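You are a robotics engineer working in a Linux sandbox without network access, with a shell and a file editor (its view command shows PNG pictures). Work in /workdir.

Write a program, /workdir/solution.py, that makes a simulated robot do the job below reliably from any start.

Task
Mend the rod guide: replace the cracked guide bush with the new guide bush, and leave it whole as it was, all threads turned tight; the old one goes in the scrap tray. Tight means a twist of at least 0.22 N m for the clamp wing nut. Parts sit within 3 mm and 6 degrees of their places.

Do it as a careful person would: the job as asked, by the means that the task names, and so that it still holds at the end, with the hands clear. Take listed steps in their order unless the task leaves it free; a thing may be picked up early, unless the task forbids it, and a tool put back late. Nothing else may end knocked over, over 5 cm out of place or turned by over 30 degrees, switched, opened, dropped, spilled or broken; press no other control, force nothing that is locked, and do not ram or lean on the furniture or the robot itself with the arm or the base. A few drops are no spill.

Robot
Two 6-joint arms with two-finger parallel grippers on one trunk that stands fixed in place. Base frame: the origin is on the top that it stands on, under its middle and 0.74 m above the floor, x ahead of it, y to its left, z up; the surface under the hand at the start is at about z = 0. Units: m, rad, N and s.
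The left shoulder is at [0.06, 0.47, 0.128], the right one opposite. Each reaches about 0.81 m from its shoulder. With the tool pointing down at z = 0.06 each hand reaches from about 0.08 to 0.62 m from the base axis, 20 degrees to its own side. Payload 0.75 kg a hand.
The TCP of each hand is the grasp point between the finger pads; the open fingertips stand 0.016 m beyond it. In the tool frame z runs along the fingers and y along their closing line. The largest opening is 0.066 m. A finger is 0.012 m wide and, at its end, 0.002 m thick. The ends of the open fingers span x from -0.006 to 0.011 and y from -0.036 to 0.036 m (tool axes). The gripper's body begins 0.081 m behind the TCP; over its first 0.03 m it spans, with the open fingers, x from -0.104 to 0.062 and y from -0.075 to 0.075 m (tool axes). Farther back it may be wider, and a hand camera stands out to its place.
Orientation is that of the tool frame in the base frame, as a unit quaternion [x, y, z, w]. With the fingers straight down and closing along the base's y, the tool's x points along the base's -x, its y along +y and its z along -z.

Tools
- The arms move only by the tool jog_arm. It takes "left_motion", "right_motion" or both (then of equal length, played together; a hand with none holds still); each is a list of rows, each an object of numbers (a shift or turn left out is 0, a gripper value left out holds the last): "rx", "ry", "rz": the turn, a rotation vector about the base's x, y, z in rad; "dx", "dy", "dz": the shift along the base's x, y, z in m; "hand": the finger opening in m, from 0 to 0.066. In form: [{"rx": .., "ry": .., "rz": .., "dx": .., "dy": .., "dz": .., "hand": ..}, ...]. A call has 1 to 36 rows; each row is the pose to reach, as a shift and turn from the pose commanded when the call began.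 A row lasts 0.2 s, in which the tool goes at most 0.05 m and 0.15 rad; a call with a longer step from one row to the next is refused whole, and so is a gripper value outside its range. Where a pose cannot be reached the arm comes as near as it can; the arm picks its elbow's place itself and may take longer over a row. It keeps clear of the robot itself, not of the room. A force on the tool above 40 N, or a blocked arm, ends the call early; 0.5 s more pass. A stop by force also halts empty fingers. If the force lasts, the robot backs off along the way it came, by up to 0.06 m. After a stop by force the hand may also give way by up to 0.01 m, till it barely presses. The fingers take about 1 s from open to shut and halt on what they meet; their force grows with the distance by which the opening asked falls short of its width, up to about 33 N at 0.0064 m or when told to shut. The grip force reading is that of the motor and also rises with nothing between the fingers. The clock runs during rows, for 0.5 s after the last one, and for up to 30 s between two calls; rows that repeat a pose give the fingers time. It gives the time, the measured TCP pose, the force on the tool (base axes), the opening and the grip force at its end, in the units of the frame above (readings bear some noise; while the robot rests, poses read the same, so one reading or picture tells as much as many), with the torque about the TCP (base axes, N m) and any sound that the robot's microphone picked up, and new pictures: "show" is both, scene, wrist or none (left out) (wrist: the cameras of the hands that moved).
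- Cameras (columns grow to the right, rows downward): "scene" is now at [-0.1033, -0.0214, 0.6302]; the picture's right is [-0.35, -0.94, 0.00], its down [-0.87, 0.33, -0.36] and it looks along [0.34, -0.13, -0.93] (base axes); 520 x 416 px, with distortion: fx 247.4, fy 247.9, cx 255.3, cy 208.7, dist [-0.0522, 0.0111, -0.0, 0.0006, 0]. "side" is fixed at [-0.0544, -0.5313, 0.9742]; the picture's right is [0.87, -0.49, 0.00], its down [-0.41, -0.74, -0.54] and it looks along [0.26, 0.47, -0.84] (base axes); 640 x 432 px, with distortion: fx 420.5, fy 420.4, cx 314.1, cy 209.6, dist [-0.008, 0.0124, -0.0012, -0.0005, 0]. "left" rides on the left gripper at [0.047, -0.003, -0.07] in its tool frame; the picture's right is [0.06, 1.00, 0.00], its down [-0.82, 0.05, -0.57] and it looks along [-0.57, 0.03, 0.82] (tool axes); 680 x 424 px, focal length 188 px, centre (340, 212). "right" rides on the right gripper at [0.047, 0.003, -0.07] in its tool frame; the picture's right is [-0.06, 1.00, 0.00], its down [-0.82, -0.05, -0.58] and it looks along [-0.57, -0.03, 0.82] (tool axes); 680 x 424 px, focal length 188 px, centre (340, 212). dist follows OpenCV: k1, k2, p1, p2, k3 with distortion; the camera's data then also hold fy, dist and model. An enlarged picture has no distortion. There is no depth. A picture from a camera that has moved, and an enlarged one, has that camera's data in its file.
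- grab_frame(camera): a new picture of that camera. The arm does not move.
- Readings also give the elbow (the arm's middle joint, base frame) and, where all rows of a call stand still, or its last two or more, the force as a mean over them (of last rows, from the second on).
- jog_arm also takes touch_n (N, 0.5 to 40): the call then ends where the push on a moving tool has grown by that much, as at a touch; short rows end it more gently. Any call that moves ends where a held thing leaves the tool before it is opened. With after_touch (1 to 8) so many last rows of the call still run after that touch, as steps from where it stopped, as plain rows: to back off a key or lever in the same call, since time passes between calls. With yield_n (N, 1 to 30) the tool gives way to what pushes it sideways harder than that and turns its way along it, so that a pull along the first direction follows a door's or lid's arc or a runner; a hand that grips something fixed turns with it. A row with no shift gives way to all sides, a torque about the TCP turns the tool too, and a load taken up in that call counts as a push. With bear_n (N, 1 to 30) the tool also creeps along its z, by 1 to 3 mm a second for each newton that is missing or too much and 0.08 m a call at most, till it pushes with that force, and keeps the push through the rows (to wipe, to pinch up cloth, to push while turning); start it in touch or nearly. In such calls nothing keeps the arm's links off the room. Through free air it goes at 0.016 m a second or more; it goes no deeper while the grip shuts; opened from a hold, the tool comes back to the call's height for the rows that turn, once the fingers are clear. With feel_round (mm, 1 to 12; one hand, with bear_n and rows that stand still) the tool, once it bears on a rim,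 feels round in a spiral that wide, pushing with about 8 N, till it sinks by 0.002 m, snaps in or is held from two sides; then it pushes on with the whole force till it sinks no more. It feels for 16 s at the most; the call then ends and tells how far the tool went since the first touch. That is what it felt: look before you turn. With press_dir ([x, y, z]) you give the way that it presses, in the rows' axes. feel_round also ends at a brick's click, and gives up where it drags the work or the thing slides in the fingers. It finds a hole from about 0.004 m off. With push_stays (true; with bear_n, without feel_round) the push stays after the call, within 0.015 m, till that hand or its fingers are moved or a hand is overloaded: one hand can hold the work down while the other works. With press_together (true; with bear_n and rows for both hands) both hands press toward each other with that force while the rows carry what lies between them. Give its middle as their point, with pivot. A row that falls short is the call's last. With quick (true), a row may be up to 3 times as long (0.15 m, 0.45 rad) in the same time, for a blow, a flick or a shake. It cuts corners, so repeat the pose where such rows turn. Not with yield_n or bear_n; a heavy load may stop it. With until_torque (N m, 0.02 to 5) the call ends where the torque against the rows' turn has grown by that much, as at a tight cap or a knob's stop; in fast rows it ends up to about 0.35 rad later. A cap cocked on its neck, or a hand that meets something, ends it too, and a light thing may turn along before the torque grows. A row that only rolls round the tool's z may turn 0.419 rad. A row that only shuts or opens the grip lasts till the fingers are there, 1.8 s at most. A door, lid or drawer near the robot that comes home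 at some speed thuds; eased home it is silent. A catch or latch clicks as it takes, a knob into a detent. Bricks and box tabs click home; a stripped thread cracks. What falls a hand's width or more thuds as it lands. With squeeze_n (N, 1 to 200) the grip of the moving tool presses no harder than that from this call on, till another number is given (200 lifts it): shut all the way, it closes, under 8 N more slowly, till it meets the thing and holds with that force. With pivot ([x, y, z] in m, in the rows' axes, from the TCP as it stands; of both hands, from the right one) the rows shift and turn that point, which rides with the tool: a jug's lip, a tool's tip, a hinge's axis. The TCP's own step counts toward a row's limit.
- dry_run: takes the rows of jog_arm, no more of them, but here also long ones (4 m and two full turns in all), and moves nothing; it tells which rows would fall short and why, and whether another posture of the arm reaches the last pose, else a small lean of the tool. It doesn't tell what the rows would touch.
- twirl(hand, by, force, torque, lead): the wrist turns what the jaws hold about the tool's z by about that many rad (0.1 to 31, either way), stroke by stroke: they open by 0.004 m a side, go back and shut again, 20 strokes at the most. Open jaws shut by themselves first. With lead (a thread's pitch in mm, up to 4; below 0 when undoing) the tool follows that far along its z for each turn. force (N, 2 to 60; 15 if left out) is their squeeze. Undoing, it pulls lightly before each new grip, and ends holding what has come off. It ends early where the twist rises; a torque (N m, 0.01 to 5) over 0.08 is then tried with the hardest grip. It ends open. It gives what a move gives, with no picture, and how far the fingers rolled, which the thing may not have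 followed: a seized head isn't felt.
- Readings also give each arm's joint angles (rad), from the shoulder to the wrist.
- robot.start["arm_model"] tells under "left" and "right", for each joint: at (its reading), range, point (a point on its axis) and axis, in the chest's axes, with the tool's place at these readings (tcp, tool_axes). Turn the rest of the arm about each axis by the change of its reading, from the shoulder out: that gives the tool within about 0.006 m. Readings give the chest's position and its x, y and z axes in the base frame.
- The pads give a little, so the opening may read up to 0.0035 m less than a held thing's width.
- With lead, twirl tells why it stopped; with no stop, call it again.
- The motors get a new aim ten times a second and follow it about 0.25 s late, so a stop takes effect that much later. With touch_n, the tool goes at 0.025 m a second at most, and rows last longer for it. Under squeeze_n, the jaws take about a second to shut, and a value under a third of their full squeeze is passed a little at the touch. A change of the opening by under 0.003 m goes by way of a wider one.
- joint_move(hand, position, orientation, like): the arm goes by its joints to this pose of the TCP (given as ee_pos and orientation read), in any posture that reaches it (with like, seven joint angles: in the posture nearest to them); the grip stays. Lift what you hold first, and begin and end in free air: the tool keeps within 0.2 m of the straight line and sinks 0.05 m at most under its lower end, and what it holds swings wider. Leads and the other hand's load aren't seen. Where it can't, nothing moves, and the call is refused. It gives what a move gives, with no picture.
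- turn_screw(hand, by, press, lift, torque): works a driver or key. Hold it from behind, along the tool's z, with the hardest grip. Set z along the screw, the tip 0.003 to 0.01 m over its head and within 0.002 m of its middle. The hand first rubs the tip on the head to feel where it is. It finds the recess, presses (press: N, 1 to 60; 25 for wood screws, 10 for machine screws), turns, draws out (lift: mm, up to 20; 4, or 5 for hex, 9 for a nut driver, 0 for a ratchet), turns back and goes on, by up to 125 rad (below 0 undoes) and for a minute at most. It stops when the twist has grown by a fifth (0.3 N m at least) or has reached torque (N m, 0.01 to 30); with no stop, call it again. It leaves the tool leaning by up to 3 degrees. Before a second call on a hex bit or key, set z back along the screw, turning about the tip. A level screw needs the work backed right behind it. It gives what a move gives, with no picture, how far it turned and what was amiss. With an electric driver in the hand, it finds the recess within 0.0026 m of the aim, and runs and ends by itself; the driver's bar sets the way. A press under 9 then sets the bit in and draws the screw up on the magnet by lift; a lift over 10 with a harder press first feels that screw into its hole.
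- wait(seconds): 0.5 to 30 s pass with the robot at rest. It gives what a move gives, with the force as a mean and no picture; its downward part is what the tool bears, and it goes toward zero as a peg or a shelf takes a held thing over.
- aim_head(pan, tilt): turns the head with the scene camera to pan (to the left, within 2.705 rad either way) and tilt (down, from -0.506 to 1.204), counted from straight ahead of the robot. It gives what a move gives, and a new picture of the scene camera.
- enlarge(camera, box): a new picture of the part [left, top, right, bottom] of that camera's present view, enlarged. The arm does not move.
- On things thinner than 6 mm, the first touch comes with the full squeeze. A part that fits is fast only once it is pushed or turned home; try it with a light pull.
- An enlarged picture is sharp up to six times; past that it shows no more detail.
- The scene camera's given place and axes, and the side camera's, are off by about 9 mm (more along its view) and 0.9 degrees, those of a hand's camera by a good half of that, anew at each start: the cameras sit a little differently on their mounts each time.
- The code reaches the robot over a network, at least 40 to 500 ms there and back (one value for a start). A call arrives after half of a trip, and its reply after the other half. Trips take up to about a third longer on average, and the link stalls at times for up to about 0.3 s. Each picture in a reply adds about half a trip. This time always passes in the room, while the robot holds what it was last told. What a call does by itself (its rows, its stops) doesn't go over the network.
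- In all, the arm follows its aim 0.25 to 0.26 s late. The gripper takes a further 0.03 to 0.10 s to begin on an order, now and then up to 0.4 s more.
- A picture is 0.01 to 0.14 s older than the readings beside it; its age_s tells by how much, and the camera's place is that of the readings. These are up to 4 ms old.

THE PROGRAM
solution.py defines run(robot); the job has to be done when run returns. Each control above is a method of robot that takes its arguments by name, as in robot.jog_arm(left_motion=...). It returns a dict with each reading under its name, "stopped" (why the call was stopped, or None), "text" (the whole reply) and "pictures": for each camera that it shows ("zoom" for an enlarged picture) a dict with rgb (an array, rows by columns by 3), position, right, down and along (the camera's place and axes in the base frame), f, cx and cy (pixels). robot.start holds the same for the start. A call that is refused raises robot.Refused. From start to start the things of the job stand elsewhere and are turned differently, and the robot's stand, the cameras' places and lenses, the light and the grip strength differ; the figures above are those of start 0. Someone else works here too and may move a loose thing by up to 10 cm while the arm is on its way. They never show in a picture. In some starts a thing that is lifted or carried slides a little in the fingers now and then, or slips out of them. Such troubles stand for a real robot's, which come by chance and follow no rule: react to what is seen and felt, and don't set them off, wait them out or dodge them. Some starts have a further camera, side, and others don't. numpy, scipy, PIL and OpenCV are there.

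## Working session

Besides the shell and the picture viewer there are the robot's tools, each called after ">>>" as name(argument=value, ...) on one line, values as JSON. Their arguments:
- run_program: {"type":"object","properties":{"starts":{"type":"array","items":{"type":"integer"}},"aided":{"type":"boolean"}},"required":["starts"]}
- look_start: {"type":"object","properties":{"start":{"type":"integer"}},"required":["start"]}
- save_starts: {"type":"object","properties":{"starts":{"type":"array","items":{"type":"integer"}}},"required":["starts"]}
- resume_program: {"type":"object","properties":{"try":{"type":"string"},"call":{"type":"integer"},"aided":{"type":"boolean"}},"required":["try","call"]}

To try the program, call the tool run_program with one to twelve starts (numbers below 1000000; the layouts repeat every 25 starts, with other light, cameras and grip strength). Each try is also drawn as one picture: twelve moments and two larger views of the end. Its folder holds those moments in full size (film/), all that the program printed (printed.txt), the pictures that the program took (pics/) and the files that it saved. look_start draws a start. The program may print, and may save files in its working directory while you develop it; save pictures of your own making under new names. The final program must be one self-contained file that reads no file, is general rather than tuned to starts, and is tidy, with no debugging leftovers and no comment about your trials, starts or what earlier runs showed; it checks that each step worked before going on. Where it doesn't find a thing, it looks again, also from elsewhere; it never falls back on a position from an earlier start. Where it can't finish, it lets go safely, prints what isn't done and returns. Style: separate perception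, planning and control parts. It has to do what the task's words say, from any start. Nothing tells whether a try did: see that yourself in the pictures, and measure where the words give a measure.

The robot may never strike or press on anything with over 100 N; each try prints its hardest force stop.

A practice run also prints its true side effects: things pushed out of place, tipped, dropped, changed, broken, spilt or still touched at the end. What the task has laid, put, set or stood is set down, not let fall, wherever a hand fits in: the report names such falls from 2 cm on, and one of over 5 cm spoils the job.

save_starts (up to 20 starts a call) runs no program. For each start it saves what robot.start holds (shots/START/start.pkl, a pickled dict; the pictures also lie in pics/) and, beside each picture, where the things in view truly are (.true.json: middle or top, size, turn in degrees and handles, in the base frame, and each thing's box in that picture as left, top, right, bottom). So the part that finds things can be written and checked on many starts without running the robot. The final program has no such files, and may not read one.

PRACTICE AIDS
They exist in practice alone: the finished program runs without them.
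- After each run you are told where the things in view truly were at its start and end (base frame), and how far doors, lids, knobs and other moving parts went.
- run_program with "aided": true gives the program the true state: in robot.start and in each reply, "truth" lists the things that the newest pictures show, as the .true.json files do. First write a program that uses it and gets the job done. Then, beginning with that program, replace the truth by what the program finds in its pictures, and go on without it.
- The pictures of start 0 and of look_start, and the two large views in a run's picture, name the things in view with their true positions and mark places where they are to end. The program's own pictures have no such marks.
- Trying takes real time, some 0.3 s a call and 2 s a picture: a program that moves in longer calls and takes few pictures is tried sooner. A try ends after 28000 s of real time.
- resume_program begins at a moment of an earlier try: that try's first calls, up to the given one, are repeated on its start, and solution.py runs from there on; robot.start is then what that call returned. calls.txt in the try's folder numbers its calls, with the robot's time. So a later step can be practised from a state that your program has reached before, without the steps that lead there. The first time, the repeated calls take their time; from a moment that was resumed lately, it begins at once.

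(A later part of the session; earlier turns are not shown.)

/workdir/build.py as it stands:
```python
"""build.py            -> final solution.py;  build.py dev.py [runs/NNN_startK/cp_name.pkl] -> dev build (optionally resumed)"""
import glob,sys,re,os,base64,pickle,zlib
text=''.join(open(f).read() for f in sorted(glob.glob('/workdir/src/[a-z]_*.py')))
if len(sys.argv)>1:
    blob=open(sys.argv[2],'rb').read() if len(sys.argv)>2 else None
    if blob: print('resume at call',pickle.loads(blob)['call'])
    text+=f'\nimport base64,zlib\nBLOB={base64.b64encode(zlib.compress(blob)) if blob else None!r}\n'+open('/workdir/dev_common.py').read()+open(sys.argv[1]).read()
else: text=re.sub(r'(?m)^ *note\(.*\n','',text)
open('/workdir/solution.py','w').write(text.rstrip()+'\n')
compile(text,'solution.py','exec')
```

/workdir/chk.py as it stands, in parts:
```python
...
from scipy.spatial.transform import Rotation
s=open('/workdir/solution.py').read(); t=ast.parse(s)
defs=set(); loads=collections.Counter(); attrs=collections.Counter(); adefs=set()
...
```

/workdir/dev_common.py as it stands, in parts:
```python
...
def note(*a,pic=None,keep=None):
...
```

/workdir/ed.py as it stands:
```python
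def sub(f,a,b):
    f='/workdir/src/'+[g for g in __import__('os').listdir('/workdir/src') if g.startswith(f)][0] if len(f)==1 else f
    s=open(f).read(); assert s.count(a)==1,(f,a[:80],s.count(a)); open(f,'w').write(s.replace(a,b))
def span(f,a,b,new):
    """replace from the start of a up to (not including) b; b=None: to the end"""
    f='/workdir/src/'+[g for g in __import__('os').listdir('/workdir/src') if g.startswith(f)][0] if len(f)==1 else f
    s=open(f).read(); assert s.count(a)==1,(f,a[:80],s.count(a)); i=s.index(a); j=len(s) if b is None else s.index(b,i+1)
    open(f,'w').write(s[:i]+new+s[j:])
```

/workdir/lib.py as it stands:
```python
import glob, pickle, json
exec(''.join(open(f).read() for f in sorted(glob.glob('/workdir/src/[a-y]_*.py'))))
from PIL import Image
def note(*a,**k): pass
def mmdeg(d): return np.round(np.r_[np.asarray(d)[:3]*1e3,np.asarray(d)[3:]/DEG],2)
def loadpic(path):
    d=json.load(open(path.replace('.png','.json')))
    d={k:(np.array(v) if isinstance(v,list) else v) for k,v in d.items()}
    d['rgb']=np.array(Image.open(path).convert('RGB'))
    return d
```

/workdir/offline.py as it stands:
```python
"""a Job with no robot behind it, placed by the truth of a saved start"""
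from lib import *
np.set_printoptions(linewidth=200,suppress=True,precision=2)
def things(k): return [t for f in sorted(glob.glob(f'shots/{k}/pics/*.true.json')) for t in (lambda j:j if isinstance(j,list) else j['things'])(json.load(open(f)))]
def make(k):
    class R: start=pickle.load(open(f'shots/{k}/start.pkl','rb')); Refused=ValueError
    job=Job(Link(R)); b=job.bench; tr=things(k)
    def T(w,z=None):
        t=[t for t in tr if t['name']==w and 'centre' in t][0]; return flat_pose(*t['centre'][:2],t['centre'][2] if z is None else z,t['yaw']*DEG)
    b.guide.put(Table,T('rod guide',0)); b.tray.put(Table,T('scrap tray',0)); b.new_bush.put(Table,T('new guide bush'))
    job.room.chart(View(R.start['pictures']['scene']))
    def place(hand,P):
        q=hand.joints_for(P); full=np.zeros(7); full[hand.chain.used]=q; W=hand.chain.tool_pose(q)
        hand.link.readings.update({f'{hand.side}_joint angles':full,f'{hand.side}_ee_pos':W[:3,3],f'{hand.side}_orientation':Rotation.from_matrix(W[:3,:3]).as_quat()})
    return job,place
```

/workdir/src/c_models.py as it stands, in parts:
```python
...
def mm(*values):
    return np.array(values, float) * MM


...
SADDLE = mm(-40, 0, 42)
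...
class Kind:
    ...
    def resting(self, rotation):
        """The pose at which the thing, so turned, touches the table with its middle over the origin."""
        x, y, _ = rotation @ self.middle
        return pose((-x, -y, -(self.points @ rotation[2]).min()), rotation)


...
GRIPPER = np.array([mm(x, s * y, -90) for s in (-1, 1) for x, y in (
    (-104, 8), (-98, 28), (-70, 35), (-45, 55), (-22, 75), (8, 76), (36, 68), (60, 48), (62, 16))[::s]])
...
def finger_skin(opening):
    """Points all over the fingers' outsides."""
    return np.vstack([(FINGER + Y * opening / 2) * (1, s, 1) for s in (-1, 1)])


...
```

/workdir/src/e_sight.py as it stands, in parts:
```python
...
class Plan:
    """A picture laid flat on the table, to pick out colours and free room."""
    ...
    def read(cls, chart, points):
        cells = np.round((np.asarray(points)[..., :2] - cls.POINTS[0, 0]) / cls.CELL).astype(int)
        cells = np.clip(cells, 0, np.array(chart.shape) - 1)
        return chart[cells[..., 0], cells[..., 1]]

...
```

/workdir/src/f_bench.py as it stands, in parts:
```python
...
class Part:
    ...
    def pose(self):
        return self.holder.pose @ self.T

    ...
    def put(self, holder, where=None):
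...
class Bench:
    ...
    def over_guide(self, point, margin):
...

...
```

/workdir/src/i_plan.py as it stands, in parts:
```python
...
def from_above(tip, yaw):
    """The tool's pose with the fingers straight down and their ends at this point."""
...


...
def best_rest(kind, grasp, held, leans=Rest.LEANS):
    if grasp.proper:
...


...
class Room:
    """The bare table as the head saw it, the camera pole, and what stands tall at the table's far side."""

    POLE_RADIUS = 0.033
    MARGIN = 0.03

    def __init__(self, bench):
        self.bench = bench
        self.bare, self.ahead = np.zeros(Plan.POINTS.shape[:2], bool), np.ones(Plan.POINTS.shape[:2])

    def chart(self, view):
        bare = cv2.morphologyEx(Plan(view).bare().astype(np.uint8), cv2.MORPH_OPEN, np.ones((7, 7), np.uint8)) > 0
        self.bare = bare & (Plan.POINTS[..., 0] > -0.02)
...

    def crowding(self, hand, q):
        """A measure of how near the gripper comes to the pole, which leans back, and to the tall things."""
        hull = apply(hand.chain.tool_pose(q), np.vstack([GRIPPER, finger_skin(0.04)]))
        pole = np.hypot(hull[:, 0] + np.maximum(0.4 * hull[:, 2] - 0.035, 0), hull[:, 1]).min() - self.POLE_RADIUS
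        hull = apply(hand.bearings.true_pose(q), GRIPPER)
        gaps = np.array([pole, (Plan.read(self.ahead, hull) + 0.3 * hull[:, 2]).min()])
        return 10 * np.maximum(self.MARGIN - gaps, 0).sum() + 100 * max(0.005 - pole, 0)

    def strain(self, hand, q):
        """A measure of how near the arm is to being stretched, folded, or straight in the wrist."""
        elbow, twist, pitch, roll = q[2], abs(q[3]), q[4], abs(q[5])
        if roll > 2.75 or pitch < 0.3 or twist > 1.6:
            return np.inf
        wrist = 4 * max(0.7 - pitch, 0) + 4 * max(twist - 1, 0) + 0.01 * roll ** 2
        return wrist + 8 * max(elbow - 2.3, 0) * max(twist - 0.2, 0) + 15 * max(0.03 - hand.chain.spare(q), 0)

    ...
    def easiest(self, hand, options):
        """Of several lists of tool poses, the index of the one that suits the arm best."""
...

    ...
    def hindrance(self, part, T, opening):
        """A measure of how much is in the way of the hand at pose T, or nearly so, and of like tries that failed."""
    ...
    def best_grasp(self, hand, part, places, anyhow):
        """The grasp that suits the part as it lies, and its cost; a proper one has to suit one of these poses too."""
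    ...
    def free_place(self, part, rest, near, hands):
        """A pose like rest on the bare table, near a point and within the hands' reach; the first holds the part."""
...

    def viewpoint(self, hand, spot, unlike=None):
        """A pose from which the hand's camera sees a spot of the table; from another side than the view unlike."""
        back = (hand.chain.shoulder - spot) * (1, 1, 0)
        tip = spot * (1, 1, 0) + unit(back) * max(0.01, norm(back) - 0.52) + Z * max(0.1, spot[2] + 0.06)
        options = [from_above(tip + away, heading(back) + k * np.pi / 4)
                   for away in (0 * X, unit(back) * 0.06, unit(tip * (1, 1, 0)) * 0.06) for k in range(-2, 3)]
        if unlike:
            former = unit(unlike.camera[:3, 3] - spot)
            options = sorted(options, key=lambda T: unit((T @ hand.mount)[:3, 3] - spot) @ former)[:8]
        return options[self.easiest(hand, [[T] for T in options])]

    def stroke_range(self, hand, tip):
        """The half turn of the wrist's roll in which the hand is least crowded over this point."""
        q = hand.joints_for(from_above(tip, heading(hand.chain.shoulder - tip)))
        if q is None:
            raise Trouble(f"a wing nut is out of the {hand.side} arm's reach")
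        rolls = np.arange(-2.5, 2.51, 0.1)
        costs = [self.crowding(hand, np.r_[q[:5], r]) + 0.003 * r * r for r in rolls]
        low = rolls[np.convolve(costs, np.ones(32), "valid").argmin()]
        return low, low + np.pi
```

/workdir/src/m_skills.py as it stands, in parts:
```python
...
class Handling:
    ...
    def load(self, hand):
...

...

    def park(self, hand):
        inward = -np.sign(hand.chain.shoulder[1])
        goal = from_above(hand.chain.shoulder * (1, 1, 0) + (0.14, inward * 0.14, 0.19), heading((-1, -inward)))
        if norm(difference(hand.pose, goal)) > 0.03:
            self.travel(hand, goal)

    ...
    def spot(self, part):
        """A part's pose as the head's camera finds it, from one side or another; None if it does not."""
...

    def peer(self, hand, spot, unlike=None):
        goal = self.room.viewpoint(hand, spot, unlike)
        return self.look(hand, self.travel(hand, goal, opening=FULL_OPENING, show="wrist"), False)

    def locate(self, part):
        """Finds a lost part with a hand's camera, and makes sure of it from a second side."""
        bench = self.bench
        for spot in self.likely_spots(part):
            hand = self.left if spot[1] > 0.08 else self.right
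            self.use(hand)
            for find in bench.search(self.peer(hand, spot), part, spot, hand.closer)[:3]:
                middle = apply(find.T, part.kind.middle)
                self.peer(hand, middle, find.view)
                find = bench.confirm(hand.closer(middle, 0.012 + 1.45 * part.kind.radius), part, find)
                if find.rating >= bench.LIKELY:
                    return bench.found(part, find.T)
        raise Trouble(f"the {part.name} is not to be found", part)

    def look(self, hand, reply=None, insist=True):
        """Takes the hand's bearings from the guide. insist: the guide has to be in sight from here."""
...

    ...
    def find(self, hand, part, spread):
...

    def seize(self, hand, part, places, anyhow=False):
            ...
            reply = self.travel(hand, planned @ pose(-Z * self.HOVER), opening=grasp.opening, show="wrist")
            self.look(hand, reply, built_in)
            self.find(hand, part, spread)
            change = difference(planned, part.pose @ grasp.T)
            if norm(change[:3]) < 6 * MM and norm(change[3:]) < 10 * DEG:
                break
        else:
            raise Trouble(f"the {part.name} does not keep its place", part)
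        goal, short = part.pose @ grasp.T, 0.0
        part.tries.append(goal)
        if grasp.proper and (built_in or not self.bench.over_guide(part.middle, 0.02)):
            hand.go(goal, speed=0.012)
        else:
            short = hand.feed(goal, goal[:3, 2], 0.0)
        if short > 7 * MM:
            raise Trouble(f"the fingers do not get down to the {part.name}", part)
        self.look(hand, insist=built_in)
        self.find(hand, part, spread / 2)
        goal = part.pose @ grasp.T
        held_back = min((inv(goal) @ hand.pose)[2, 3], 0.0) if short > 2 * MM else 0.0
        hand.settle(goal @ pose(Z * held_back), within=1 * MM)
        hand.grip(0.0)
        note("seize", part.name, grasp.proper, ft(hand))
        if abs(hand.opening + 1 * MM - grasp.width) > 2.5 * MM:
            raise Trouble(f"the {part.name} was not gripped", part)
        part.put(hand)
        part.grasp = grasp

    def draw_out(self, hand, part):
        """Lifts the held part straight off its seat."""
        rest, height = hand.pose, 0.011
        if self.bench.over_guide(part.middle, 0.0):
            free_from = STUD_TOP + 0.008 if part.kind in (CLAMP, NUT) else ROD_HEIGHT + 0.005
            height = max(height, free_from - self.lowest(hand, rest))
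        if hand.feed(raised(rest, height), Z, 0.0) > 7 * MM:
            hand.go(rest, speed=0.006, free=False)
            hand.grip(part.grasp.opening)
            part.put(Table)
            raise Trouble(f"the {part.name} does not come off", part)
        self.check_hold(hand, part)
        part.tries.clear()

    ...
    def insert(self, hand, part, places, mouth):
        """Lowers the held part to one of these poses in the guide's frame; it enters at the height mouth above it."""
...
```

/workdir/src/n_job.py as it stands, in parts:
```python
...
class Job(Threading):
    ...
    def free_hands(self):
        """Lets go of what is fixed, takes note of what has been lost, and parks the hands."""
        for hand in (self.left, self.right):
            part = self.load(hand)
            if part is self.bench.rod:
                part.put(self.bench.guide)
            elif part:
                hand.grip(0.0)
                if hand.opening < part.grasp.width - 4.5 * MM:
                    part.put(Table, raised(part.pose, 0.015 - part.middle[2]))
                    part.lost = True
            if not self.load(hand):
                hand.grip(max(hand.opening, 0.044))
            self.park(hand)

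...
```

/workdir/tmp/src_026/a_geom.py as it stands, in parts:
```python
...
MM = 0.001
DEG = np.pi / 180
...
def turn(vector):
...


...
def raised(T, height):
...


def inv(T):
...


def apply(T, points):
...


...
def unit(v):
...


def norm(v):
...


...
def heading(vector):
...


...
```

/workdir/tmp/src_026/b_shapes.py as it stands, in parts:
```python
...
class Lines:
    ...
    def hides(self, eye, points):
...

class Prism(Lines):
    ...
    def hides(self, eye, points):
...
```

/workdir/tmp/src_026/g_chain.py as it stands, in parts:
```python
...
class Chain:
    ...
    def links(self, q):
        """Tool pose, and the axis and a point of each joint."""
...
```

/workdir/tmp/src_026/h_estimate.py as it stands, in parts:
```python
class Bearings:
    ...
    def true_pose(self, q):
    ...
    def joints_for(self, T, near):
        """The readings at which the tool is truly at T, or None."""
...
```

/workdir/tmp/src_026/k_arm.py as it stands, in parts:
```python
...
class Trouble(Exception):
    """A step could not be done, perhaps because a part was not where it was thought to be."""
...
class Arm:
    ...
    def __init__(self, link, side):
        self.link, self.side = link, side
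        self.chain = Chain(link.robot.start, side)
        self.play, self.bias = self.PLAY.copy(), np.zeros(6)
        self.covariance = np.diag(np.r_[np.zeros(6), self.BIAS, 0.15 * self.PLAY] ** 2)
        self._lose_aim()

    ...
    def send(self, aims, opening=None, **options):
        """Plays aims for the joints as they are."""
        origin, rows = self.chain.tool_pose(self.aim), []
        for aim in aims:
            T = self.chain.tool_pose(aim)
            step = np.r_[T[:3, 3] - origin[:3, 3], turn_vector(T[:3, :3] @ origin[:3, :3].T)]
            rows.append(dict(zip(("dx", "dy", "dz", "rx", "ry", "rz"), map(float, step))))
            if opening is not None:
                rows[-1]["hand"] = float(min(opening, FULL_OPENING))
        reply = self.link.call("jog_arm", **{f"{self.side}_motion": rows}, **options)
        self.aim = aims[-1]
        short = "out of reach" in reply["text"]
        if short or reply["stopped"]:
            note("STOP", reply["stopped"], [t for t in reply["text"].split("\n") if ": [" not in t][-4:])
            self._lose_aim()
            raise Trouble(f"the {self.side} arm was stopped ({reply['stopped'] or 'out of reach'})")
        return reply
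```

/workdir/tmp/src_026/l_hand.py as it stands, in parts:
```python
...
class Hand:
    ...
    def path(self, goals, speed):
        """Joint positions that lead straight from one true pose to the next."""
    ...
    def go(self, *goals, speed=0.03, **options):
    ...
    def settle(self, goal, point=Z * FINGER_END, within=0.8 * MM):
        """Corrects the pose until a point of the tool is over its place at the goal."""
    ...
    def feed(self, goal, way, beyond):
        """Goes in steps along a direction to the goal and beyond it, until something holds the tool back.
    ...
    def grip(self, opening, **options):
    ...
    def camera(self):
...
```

```bash
cd /workdir && cat > tmp/e83.py <<'EOF'
import sys; sys.path.insert(0,'/workdir')
from ed import *
span('i','    def crowding(self','    def strain(','''    def crowding(self, hand, q):
        """A measure of how near gripper and wrist come to the pole, which leans back, and to the tall things."""
        tool, _, joints = hand.chain.links(q)
        hull = np.vstack([joints[4], apply(tool, GRIPPER), apply(tool, finger_skin(0.04))])
        apart = np.hypot(hull[:, 0] + np.maximum(0.4 * hull[:, 2] - 0.035, 0), hull[:, 1])
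        apart[0] -= self.WRIST_RADIUS
        pole = (apart - np.where(hull[:, 2] < 0.06, self.FOOT_RADIUS, self.POLE_RADIUS)).min()
        hull = apply(hand.bearings.true_pose(q), GRIPPER)
        gaps = np.array([pole, (Plan.read(self.ahead, hull) + 0.3 * hull[:, 2]).min()])
        return 10 * np.maximum(self.MARGIN - gaps, 0).sum() + 100 * max(0.005 - pole, 0)

''')
sub('i','    POLE_RADIUS = 0.033\n','    POLE_RADIUS, FOOT_RADIUS, WRIST_RADIUS = 0.033, 0.05, 0.05\n')
span('i','    def viewpoint(self','    def stroke_range(','''    def viewpoint(self, hand, part, spot, unlike=None):
        """A pose from which the hand's camera sees a part at this spot; from another side than the view unlike."""
        back = (hand.chain.shoulder - spot) * (1, 1, 0)
        tip = spot * (1, 1, 0) + unit(back) * max(0.01, norm(back) - 0.52) + Z * max(0.1, spot[2] + 0.06)
        outward = unit(tip * (1, 1, 0)) * max(0.06, 0.16 - norm(tip[:2]))
        aside = unit((spot - apply(self.bench.guide.pose, SADDLE)) * (1, 1, 0)) * 0.05
        around = spot + mm((0, 0, 0), (12, 0, 0), (-12, 0, 0), (0, 12, 0), (0, -12, 0))
        others, options = self.bench.others(part), []
        for away, k in product((0 * X, unit(back) * 0.06, outward, aside), range(-2, 3)):
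            T = from_above(tip + away, heading(back) + k * np.pi / 4)
            eye = (T @ hand.mount)[:3, 3]
            apart = norm(unit(eye - spot) - unit(unlike.camera[:3, 3] - spot)) if unlike else 0.0
            cost = self.cost(hand, [T]) + others.hides(eye, around).mean() + norm(away) - 1.5 * min(apart, 0.4)
            options.append((cost, T))
        return min(options, key=lambda option: option[0])[1]

''')
sub('m','''    def peer(self, hand, spot, unlike=None):
        goal = self.room.viewpoint(hand, spot, unlike)''','''    def peer(self, hand, part, spot, unlike=None):
        goal = self.room.viewpoint(hand, part, spot, unlike)''')
sub('m','self.peer(hand, spot), part','self.peer(hand, part, spot), part')
sub('m','self.peer(hand, middle, find.view)','self.peer(hand, part, middle, find.view)')
span('m','        goal, short = part.pose @ grasp.T, 0.0','        hand.grip(0.0)\n        note("seize"','''        goal = part.pose @ grasp.T
        part.tries.append(goal)
        clear = grasp.proper and (built_in or not self.bench.over_guide(part.middle, 0.02))
        if clear:
            hand.go(goal, speed=0.012)
        else:
            self.grope(hand, part, goal @ pose(-Z * 3 * MM))
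        self.look(hand, insist=built_in)
        self.find(hand, part, spread / 2)
        goal = part.pose @ grasp.T
        hand.settle(goal if clear else self.grope(hand, part, goal), within=1 * MM)
''')
sub('m','''    def draw_out(self''','''    def grope(self, hand, part, goal):
        """Feeds the open fingers toward a part, past whatever may be near it. Returns the pose that they can reach."""
        short = hand.feed(goal, goal[:3, 2], 0.0)
        if short > 6 * MM:
            raise Trouble(f"the fingers do not get down to the {part.name}", part)
        return goal @ pose(-Z * short * (short > 2 * MM))

    def draw_out(self''')
sub('m','''    def park(self, hand):''','''    def back_off(self, hand):
        """Takes a hand that could not go on a little way to where its arm is more at ease."""
        hand.arm.blocked = False
        options = [pose(turn(Z * k * np.pi / 4) @ mm(25, 0, 15)) @ hand.pose for k in range(8)]
        hand.go(options[self.room.easiest(hand, [[T] for T in options])], speed=0.008, free=False)

    def park(self, hand):''')
sub('k','''        short = "out of reach" in reply["text"]
        if short or reply["stopped"]:''','''        self.blocked = "out of reach" in reply["text"]
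        if self.blocked or reply["stopped"]:''')
sub('k','''        self.play, self.bias = self.PLAY.copy(), np.zeros(6)
''','''        self.play, self.bias, self.blocked = self.PLAY.copy(), np.zeros(6), False
''')
sub('n','''            part = self.load(hand)
            if part is self.bench.rod:''','''            part = self.load(hand)
            if hand.arm.blocked and part is not self.bench.rod:
                self.back_off(hand)
            if part is self.bench.rod:''')
EOF
python3 tmp/e83.py && python3 build.py && python3 chk.py && cat > tmp/p5.py <<'EOF'
import sys,time; sys.path.insert(0,'/workdir')
from offline import *
rng=np.random.default_rng(0)
for k in range(0,12):
    job,place=make(k); b=job.bench; out=[]
    for part,R in((b.nuts[0],turn(X*119*DEG)),(b.clamp,turn(Y*180*DEG)),(b.new_bush,turn(Y*90*DEG))):
        keep=(part.holder,part.T)
        for n in range(2):
            xy=apply(b.guide.pose,mm(rng.uniform(-160,-120),rng.uniform(-100,100),0) if n else mm(rng.uniform(-80,20),rng.choice([-1,1])*rng.uniform(100,130),0))
            part.put(Table,pose(xy)@part.kind.resting(turn(Z*rng.uniform(0,7))@R)); t=time.time()
            (g,c),h=min(((job.room.best_grasp(h,part,(),False),h) for h in(job.right,job.left)),key=lambda x:x[0][1])
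            if g is None: out.append(f'NONE{xy[:2]}'); continue
            part.holder,part.T,part.grasp=h,inv(g.T),g; rest=best_rest(part.kind,g,part.T)
            P=job.room.free_place(part,rest.T,apply(b.guide.pose,SADDLE),[h,job.right]); T=P@inv(part.T); q=h.joints_for(T)
            out.append(f'{h.side[0]}{c:.1f}{"T" if rest.tips else "s"}/{job.room.cost(h,[T,raised(T,.1)])+job.room.hindrance(part,T,g.opening):.1f}({P[0,3]:.2f},{P[1,3]:.2f})')
        part.holder,part.T=keep
    print(k,*out,round(time.time()-t,1))
EOF
python3 tmp/p5.py
```

```text
unknown names []
unknown attrs ['Refused']
unused []
long lines [(297, 123), (720, 122), (888, 121), (1158, 122), (2242, 122)]
2264 lines
0 r1.9T/0.1(0.12,-0.14) l1.8T/9.6(0.14,0.06) r4.2T/0.0(0.26,-0.25) l5.4T/3.4(0.07,0.06) l2.0T/5.3(0.08,0.07) r2.0T/0.0(0.20,-0.22) 0.9
1 r1.8T/0.0(0.27,-0.17) l1.8T/0.1(0.23,0.05) l4.2T/0.1(0.23,0.04) l4.5T/0.1(0.23,0.04) r2.0T/0.0(0.27,-0.17) l2.0T/0.5(0.26,0.02) 1.0
2 r3.6s/0.0(0.16,0.04) r2.2T/0.1(0.24,-0.22) r4.2T/0.2(0.29,-0.18) l4.5T/9.1(0.06,0.07) l2.0T/0.1(0.15,0.06) l2.0T/0.1(0.15,0.06) 0.9
3 l1.8T/9.0(0.17,0.05) l1.8T/8.9(0.17,0.06) r4.2T/0.0(0.26,-0.23) l4.2T/9.2(0.15,0.05) r2.0T/0.0(0.26,-0.19) l2.0T/8.9(0.05,0.07) 1.1
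4 r3.7s/0.0(0.10,-0.11) l1.8T/0.3(0.12,0.06) r4.3T/0.0(0.32,-0.28) l4.2T/0.1(0.05,0.07) l2.1T/0.3(0.10,0.06) l2.2T/0.3(0.10,0.06) 1.1
5 r3.7T/0.1(0.33,-0.35) l4.2s/5.5(0.17,-0.01) l4.2T/12.6(0.14,0.06) l4.3T/2.7(0.15,0.05) r2.8T/0.0(0.20,-0.25) l2.0T/0.0(0.14,0.07) 0.9
6 l1.8T/11.9(0.16,0.06) r2.0T/0.2(0.25,-0.19) r4.6T/0.0(0.31,-0.26) l4.2T/9.6(0.10,0.07) r2.1T/0.1(0.06,-0.14) l2.0T/0.2(0.11,0.06) 1.0
7 l3.5T/2.0(0.18,0.05) l3.6s/0.0(0.14,0.07) l5.0T/0.8(0.14,0.05) l4.2T/9.7(0.07,0.06) l2.0T/3.1(0.06,0.07) l2.0T/0.1(0.13,0.07) 0.9
8 r2.7T/0.1(0.28,-0.23) r2.6T/0.0(0.28,-0.23) r4.2T/0.0(0.05,-0.17) l4.2T/6.7(0.12,0.06) l2.0T/0.1(0.14,0.06) l2.0T/0.1(0.14,0.06) 1.0
9 l1.8T/11.0(0.18,0.06) r3.0T/0.1(0.24,-0.15) l4.2T/11.1(0.06,0.07) l5.0T/1.1(0.09,0.07) l2.0T/3.7(0.14,0.06) l2.0T/1.8(0.12,0.06) 1.2
10 l2.2T/3.4(0.14,0.04) l1.8T/3.4(0.14,0.04) l4.4T/0.3(0.11,0.07) l4.2T/0.1(0.07,0.07) l2.0T/0.3(0.10,0.07) l2.0T/2.8(0.12,0.06) 0.9
11 r1.8T/0.0(0.02,-0.22) l3.6s/0.0(0.16,0.04) r4.2T/2.3(0.05,-0.24) l4.2T/0.6(0.07,0.04) r2.0T/0.2(0.31,-0.27) l2.0T/0.1(0.08,0.04) 0.8
```

```bash
cd /workdir; ls; wc -l src/*; cat build.py; cat ed.py
```

```text
ana.py
ana2.py
ana3.py
ana4.py
ana5.py
ana6.py
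ana7.py
ana8.py
ana9.py
build.py
bundle.py
calib_finger.py
calib_model.py
chk.py
col.py
dev1.py
dev2.py
dev3.py
dev_common.py
drops.py
ds.py
ed.py
errmodel.py
fake.py
gauge.py
hist.py
lib.py
logview.py
mont.py
nutfit.py
offline.py
pics
rec.sh
rect.py
replay.py
runs
shots
solution.py
src
start0
tl.sh
tmp
tsurvey.py
    81 src/a_geom.py
   167 src/b_shapes.py
   153 src/c_models.py
   249 src/d_view.py
   117 src/e_sight.py
   206 src/f_bench.py
    61 src/g_chain.py
    68 src/h_estimate.py
   273 src/i_plan.py
   140 src/k_arm.py
   180 src/l_hand.py
   391 src/m_skills.py
   185 src/n_job.py
    13 src/z_main.py
  2284 total
"""build.py            -> final solution.py;  build.py dev.py [runs/NNN_startK/cp_name.pkl] -> dev build (optionally resumed)"""
import glob,sys,re,os,base64,pickle,zlib
text=''.join(open(f).read() for f in sorted(glob.glob('/workdir/src/[a-z]_*.py')))
if len(sys.argv)>1:
    blob=open(sys.argv[2],'rb').read() if len(sys.argv)>2 else None
    if blob: print('resume at call',pickle.loads(blob)['call'])
    text+=f'\nimport base64,zlib\nBLOB={base64.b64encode(zlib.compress(blob)) if blob else None!r}\n'+open('/workdir/dev_common.py').read()+open(sys.argv[1]).read()
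else: text=re.sub(r'(?m)^ *note\(.*\n','',text)
open('/workdir/solution.py','w').write(text.rstrip()+'\n')
compile(text,'solution.py','exec')
def sub(f,a,b):
    f='/workdir/src/'+[g for g in __import__('os').listdir('/workdir/src') if g.startswith(f)][0] if len(f)==1 else f
    s=open(f).read(); assert s.count(a)==1,(f,a[:80],s.count(a)); open(f,'w').write(s.replace(a,b))
def span(f,a,b,new):
    """replace from the start of a up to (not including) b; b=None: to the end"""
    f='/workdir/src/'+[g for g in __import__('os').listdir('/workdir/src') if g.startswith(f)][0] if len(f)==1 else f
    s=open(f).read(); assert s.count(a)==1,(f,a[:80],s.count(a)); i=s.index(a); j=len(s) if b is None else s.index(b,i+1)
    open(f,'w').write(s[:i]+new+s[j:])
```

```bash
cd /workdir; cat src/a_geom.py src/b_shapes.py src/c_models.py
```

```text
from collections import deque
from itertools import product

import cv2
import numpy as np
from scipy.spatial.transform import Rotation

MM = 0.001
DEG = np.pi / 180
X, Y, Z = np.eye(3)


# ----------------------------------------------------------------------------
# Geometry: poses are 4 x 4 matrices
# ----------------------------------------------------------------------------

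def pose(position=(0, 0, 0), rotation=None):
    T = np.eye(4)
    T[:3, 3] = position
    if rotation is not None:
        T[:3, :3] = rotation
    return T


def turn(vector):
    return Rotation.from_rotvec(np.asarray(vector, float)).as_matrix()


def turn_vector(rotation):
    return Rotation.from_matrix(rotation[:3, :3]).as_rotvec()


def flat_pose(x, y, z=0.0, yaw=0.0):
    return pose((x, y, z), turn(Z * yaw))


def raised(T, height):
    return pose(Z * height) @ T


def inv(T):
    R = T[:3, :3].T
    return pose(-R @ T[:3, 3], R)


def apply(T, points):
    return np.asarray(points, float) @ T[:3, :3].T + T[:3, 3]


def nudge(step):
    """Small motion (shift, turn) as a pose."""
    return pose(step[:3], turn(step[3:]))


def difference(A, B):
    """The motion (shift, turn) in the axes of A that leads from A to B."""
    D = inv(A) @ B
    return np.r_[D[:3, 3], turn_vector(D)]


def unit(v):
    v = np.asarray(v, float)
    return v / np.maximum(np.linalg.norm(v, axis=-1, keepdims=True), 1e-12)


def norm(v):
    return float(np.linalg.norm(v))


def wrap(angle, period=2 * np.pi):
    return (angle + period / 2) % period - period / 2


def heading(vector):
    return float(np.arctan2(vector[1], vector[0]))


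def pointing_down(yaw):
    """Tool axes with the fingers straight down and the tool's x at this heading."""
    c, s = np.cos(yaw), np.sin(yaw)
    return np.array([[c, s, 0], [s, -c, 0], [0, 0, -1.0]])

# ----------------------------------------------------------------------------
# Shapes: each gives its edges as seen from an eye, and tells what it hides
# ----------------------------------------------------------------------------

SKIN = 0.35 * MM


def line_points(a, b, step):
    a, b = np.asarray(a, float), np.asarray(b, float)
    n = max(1, int(round(norm(b - a) / step)))
    t = (np.arange(n) + 0.5)[:, None] / n
    return a + t * (b - a), np.tile(unit(b - a), (n, 1))


def ring_points(centre, axis, radius, step):
    u = unit(np.cross(axis, X if abs(axis[0]) < 0.9 else Y))
    v = np.cross(axis, u)
    n = max(10, int(2 * np.pi * radius / step))
    a = (np.arange(n) + 0.5)[:, None] * 2 * np.pi / n
    return centre + radius * (np.cos(a) * u + np.sin(a) * v), np.cos(a) * v - np.sin(a) * u


def joined(pieces):
    pieces = list(pieces)
    if not pieces:
        return np.zeros((0, 3)), np.zeros((0, 3))
    return np.vstack([p for p, _ in pieces]), np.vstack([t for _, t in pieces])


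class Lines:
    """Free edges that hide nothing."""

    def __init__(self, segments):
        self.segments = [(np.asarray(a, float), np.asarray(b, float)) for a, b in segments]

    def edges(self, eye, step):
        return joined(line_points(a, b, step) for a, b in self.segments)

    def hides(self, eye, points):
        return np.zeros(len(points), bool)


class Prism(Lines):
    """A convex outline, drawn out along a vector. A rounded one shows only the ribs on its silhouette."""

    def __init__(self, outline, along, rounded=False, drawn=True):
        low = np.asarray(outline, float)
        along = np.asarray(along, float)
        high = low + along
        following = np.roll(low, -1, axis=0)
        super().__init__(list(zip(low, following)) + list(zip(high, following + along)))
        self.ribs, self.rounded, self.drawn = list(zip(low, high)), rounded, drawn
        normals = np.vstack([unit(np.cross(following - low, along)), unit(along), unit(along)])
        anchors = np.vstack([low, low[0], high[0]])
        middle = low.mean(0) + along / 2
        self.normals = normals * np.sign(((anchors - middle) * normals).sum(1))[:, None]
        self.offsets = (self.normals * anchors).sum(1) - SKIN

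    def edges(self, eye, step):
        facing = (self.normals @ eye > self.offsets)[:-2]
        ribs = [rib for k, rib in enumerate(self.ribs) if facing[k] != facing[k - 1] or not self.rounded]
        return joined(line_points(a, b, step) for a, b in (self.segments + ribs) * self.drawn)

    def hides(self, eye, points):
        slope = (points - eye) @ self.normals.T
        slope = np.where(np.abs(slope) < 1e-12, 1e-12, slope)
        t = (self.offsets - self.normals @ eye) / slope
        enter = np.where(slope < 0, t, 0).max(1)
        leave = np.where(slope > 0, t, 1).min(1)
        return np.maximum(enter, 0) < np.minimum(leave, 1)


def box(x, y, z, drawn=True):
    corners = [(x[0], y[0], z[0]), (x[1], y[0], z[0]), (x[1], y[1], z[0]), (x[0], y[1], z[0])]
    return Prism(corners, (0, 0, z[1] - z[0]), drawn=drawn)


class Cylinder:
    """A cylinder from a to b, whose radius may shrink by taper on the way."""

    def __init__(self, a, b, radius, rims=(True, True), taper=0.0):
        self.a, self.b = np.asarray(a, float), np.asarray(b, float)
        self.radii, self.radius, self.rims = (radius, radius - taper), radius - taper, rims
        self.axis, self.length = unit(self.b - self.a), norm(self.b - self.a)

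    def edges(self, eye, step):
        pieces = [ring_points(c, self.axis, r, step)
                  for c, r, shown in zip((self.a, self.b), self.radii, self.rims) if shown]
        out = eye - self.a - self.axis * ((eye - self.a) @ self.axis)
        if norm(out) > 1.5 * self.radius:
            c = self.radius / norm(out)
            for side in (-1, 1):
                n = c * unit(out) + side * np.sqrt(1 - c * c) * np.cross(self.axis, unit(out))
                pieces.append(line_points(self.a + self.radii[0] * n, self.b + self.radii[1] * n, step))
        return joined(pieces)

    def hides(self, eye, points):
        o, d = eye - self.a, points - eye
        oa, da = o @ self.axis, d @ self.axis
        op, dp = o - oa * self.axis, d - da[:, None] * self.axis
        A, B = (dp * dp).sum(1) + 1e-15, dp @ op
        root = B * B - A * (op @ op - (self.radius - SKIN) ** 2)
        half = np.sqrt(np.maximum(root, 0))
        da = np.where(np.abs(da) < 1e-12, 1e-12, da)
        t0, t1 = (SKIN - oa) / da, (self.length - SKIN - oa) / da
        enter = np.maximum(np.maximum((-B - half) / A, np.minimum(t0, t1)), 0)
        leave = np.minimum(np.minimum((-B + half) / A, np.maximum(t0, t1)), 1)
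        return (root > 0) & (enter < leave)


class Ring(Lines):
    """A circular edge that hides nothing."""

    def __init__(self, centre, axis, radius):
        self.centre, self.axis, self.radius = np.asarray(centre, float), axis, radius

    def edges(self, eye, step):
        return ring_points(self.centre, self.axis, self.radius, step)


class Ball:
    def __init__(self, centre, radius):
        self.centre, self.radius = np.asarray(centre, float), radius

    def edges(self, eye, step):
        c = min(self.radius / norm(eye - self.centre), 0.99)
        axis = unit(eye - self.centre)
        return ring_points(self.centre + axis * c * self.radius, axis, self.radius * np.sqrt(1 - c * c), step)

    def hides(self, eye, points):
        d = points - eye
        t = np.clip(d @ (self.centre - eye) / (d * d).sum(1), 0, 1)
        return np.linalg.norm(eye + t[:, None] * d - self.centre, axis=1) < self.radius - SKIN


class Body:
    """Shapes that move as one."""

    def __init__(self, *shapes):
        self.shapes = shapes

    def edges(self, eye, step):
        return joined(s.edges(eye, step) for s in self.shapes)

    def hides(self, eye, points):
        hidden = np.zeros(len(points), bool)
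        for s in self.shapes:
            hidden |= s.hides(eye, points)
        return hidden


class Placed:
    """A body at a pose, itself usable as a shape."""

    def __init__(self, body, T, drawn=True):
        self.body, self.T, self.back, self.drawn = body, T, inv(T), drawn

    def edges(self, eye, step):
        if not self.drawn:
            return joined([])
        points, tangents = self.body.edges(apply(self.back, eye), step)
        return apply(self.T, points), tangents @ self.T[:3, :3].T

    def hides(self, eye, points):
        return self.body.hides(apply(self.back, eye), apply(self.back, points))



# ----------------------------------------------------------------------------
# Models. The guide's frame: origin under the plate's middle, x along the rod to its knob
# ----------------------------------------------------------------------------

def mm(*values):
    return np.array(values, float) * MM


PLATE_TOP = 12 * MM
ROD_HEIGHT = 42 * MM
CLAMP_TOP = 59 * MM
STUD_TOP = 77.5 * MM
TRAY_FLOOR = 4 * MM
SADDLE = mm(-40, 0, 42)
STUDS = (mm(-40, -42, 0), mm(-40, 42, 0))
HUB_RADIUS = 9 * MM
HUB_HEIGHT = 12 * MM
BUSH_LENGTH = 35 * MM
BUSH_RADIUS = 17 * MM
KNOB = mm(103, 0, 0)
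KNOB_RADIUS = 11 * MM


def base_model():
    rim = [((6, 26), (82, 26)), ((-54, 58), (-24, 58))]
    shapes = [
        box(mm(-100, 100), mm(-65, 65), mm(0, 12)),
        Lines([(mm(a[0], s * a[1], 18), mm(b[0], s * b[1], 18)) for a, b in rim for s in (-1, 1)]),
        Lines([(mm(92.3, -15, 18), mm(92.3, 15, 18)), (mm(-63, -45, 18), mm(-63, 45, 18))]),
        box(mm(-63, -17), mm(-58, 58), mm(12, 18), drawn=False),
        box(mm(-17, 92.3), mm(-26, 26), mm(12, 18), drawn=False),
        box(mm(42.6, 64.3), mm(-16, 16), mm(18, 57.7)),
        box(mm(-52, -28), mm(-54, 54), mm(18, 28), drawn=False),
    ]
    for s in (-1, 1):
        corners = [mm(-52, s * 14, 42), mm(-52, s * 54, 42), mm(-28, s * 54, 42), mm(-28, s * 14, 42)]
        shapes += [
            box(mm(-52, -28), np.sort(mm(s * 14, s * 54)), mm(18, 42), drawn=False),
            Lines(list(zip(corners, corners[1:])) + [(c, c - mm(0, 0, 24)) for c in corners[1:3]]),
            Cylinder(mm(-40, s * 42, 42), mm(-40, s * 42, STUD_TOP / MM), 4 * MM, rims=(False, True)),
        ]
    return Body(*shapes)


def nut_model():
    """Origin in the middle of the underside, wings along x."""
    wing = [(8.8, 3.5), (17.95, 8.45), (20.15, 19.4), (19.3, 21.8), (16.75, 23.45), (12.7, 23.55), (10.7, 21.9), (7.3, 12)]
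    wings = [Prism([mm(s * x, -2, z) for x, z in wing], mm(0, 4, 0), rounded=True) for s in (-1, 1)]
    hub = Cylinder(np.zeros(3), Z * HUB_HEIGHT, HUB_RADIUS, taper=0.35 * MM)
    return Body(hub, *[Ring(Z * z, Z, 5.15 * MM) for z in (0, HUB_HEIGHT)], *wings)


def clamp_model():
    """Origin in the middle of the underside, long side along y."""
    arch = [(-13.5 * np.cos(a), 13.5 * np.sin(a)) for a in np.linspace(0, np.pi, 7)]
    underside = [(-54, 0), *arch, (54, 0)]
    outline = [*underside, (54, 17), (-54, 17), (-54, 0)]
    edges = [(mm(x, *a), mm(x, *b)) for x in (-12, 12) for a, b in zip(outline, outline[1:])]
    edges += [(mm(-12, s * y, z), mm(12, s * y, z)) for s in (-1, 1) for y, z in ((13.5, 0), (54, 0), (54, 17))]
    slices = [Prism([mm(-12, *p) for p in (a, b, (b[0], 17), (a[0], 17))], mm(24, 0, 0), drawn=False)
              for a, b in zip(underside, underside[1:])]
    holes = [Ring(mm(0, y, z), Z, 5 * MM) for y in (-42, 42) for z in (0, 17)]
    return Body(Lines(edges), *slices, *holes)


def bush_model():
    """Origin in the middle, bore along x."""
    flanges = [Cylinder(mm(s * 12.9, 0, 0), X * s * BUSH_LENGTH / 2, BUSH_RADIUS) for s in (-1, 1)]
    return Body(Cylinder(mm(-12.9, 0, 0), mm(12.9, 0, 0), 13 * MM, rims=(False, False)), *flanges)


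def rod_model():
    """Origin on the rod's axis, over the plate's middle when the rod is at its place."""
    return Body(
        Cylinder(mm(-77, 0, 0), mm(72.5, 0, 0), 7 * MM, rims=(False, False)),
        Cylinder(mm(72.5, 0, 0), mm(77.7, 0, 0), 11 * MM),
        Cylinder(mm(77.7, 0, 0), mm(94, 0, 0), 5 * MM, rims=(False, False)),
        Ball(KNOB, KNOB_RADIUS))


def tray_model():
    """Origin in the middle of the underside."""
    edges = [(mm(r, -r, z), mm(r, r, z)) for r, z in ((65.5, 0), (65.5, 29.5), (61.5, TRAY_FLOOR / MM))]
    wall = Body(box(mm(61.5, 65.5), mm(-65.5, 65.5), mm(0, 29.5), drawn=False), Lines(edges))
    return Body(*[Placed(wall, flat_pose(0, 0, 0, k * np.pi / 2)) for k in range(4)])


class Kind:
    """A sort of thing: its shape, how it looks, and the quarter turns by which it may have tumbled."""

    def __init__(self, body, middle, radius, tumbles=(), colour=None, period=np.pi, round_about_x=False):
        self.body, self.middle, self.radius = body, middle, radius
        self.tumbles, self.colour, self.period, self.round_about_x = tumbles, colour, period, round_about_x
        self.points = body.edges(np.ones(3), 3 * MM)[0]

    def resting(self, rotation):
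        """The pose at which the thing, so turned, touches the table with its middle over the origin."""
        x, y, _ = rotation @ self.middle
        return pose((-x, -y, -(self.points @ rotation[2]).min()), rotation)


BASE = Kind(base_model(), mm(0, 0, 12), 0.11, colour="blue", period=2 * np.pi)
TRAY = Kind(tray_model(), mm(0, 0, 15), 0.08, colour="red", period=np.pi / 2)
ROD = Kind(rod_model(), mm(60, 0, 0), 0.06, round_about_x=True)
BUSH = Kind(bush_model(), mm(0, 0, 0), 0.022, [0 * Y, Y], "yellow", round_about_x=True)
OLD_BUSH = Kind(bush_model(), mm(0, 0, 0), 0.022, BUSH.tumbles, round_about_x=True)
CLAMP = Kind(clamp_model(), mm(0, 0, 8.5), 0.056, [0 * Y, Y, 2 * Y])
NUT = Kind(nut_model(), mm(0, 0, 12), 0.022, [0 * X, X, X])

FINGER_END = 16 * MM
FULL_OPENING = 66 * MM
GRIPPER = np.array([mm(x, s * y, -90) for s in (-1, 1) for x, y in (
    (-104, 8), (-98, 28), (-70, 35), (-45, 55), (-22, 75), (8, 76), (36, 68), (60, 48), (62, 16))[::s]])


def gripper_model(opening):
    """The gripper's body with a margin, and the linkage between it and the fingers, in the tool's frame."""
    outline = cv2.convexHull(GRIPPER[:, :2].astype(np.float32))[:, 0] * 1.08
    linkage = box(mm(-27, 24), mm(-46, 46) + (-opening / 2, opening / 2), mm(-81, -32))
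    return Body(Prism([(x, y, -75 * MM) for x, y in outline], -Z * 0.15), linkage)


def finger_edges(opening):
    """The straight edges of both fingers that the hand's camera sees, in the tool's frame."""
    segments = []
    for s in (-1, 1):
        corners = mm((-1.05, -0.1, 16), (8.75, 0, 16.1), (-21.3, 5.65, -40), (8.75, 1.6, 16.1), (14.8, 15.1, -14))
        near, far, root, back, ridge = (corners + Y * opening / 2) * (1, s, 1)
        for a, b, first, last in ((near, far, 0.12, 0.88), (near, root, 0.03, 0.9), (back, ridge, 0.05, 0.9)):
            segments.append((a + first * (b - a), a + last * (b - a)))
    return Body(Lines(segments))


FINGER_SECTIONS = ((16, -1, 9, 2), (6, -5, 11, 6), (-4, -8, 13, 11), (-14, -12, 15, 15), (-26, -16, 19, 34),
                   (-38, -21, 23, 46))
FINGER = np.array([mm(x, y, z) for z, left, right, thick in FINGER_SECTIONS
                   for x in np.linspace(left, right, 3) for y in np.linspace(0, thick, 3)])


def finger_skin(opening):
    """Points all over the fingers' outsides."""
    return np.vstack([(FINGER + Y * opening / 2) * (1, s, 1) for s in (-1, 1)])


def finger_hulls(opening):
    """Points whose convex hulls cover the fingers."""
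    tip = mm((-1.4, 0, 16), (8.4, 0, 16), (8.4, 1.6, 16), (14.3, 15.1, -14), (14.3, 3, -14),
             (-27, 7, -54), (-27, 34, -54), (20, 34, -54), (20, 7, -54))
    root = mm((14.3, 15.1, -14), (14.3, 3, -14), (19, 34, -22), (23, 48, -38), (24, 52, -58), (24, 7, -58),
              (-27, 7, -58), (-27, 52, -58))
    return [(part + Y * opening / 2) * (1, s, 1) for part in (tip, root) for s in (-1, 1)]
```

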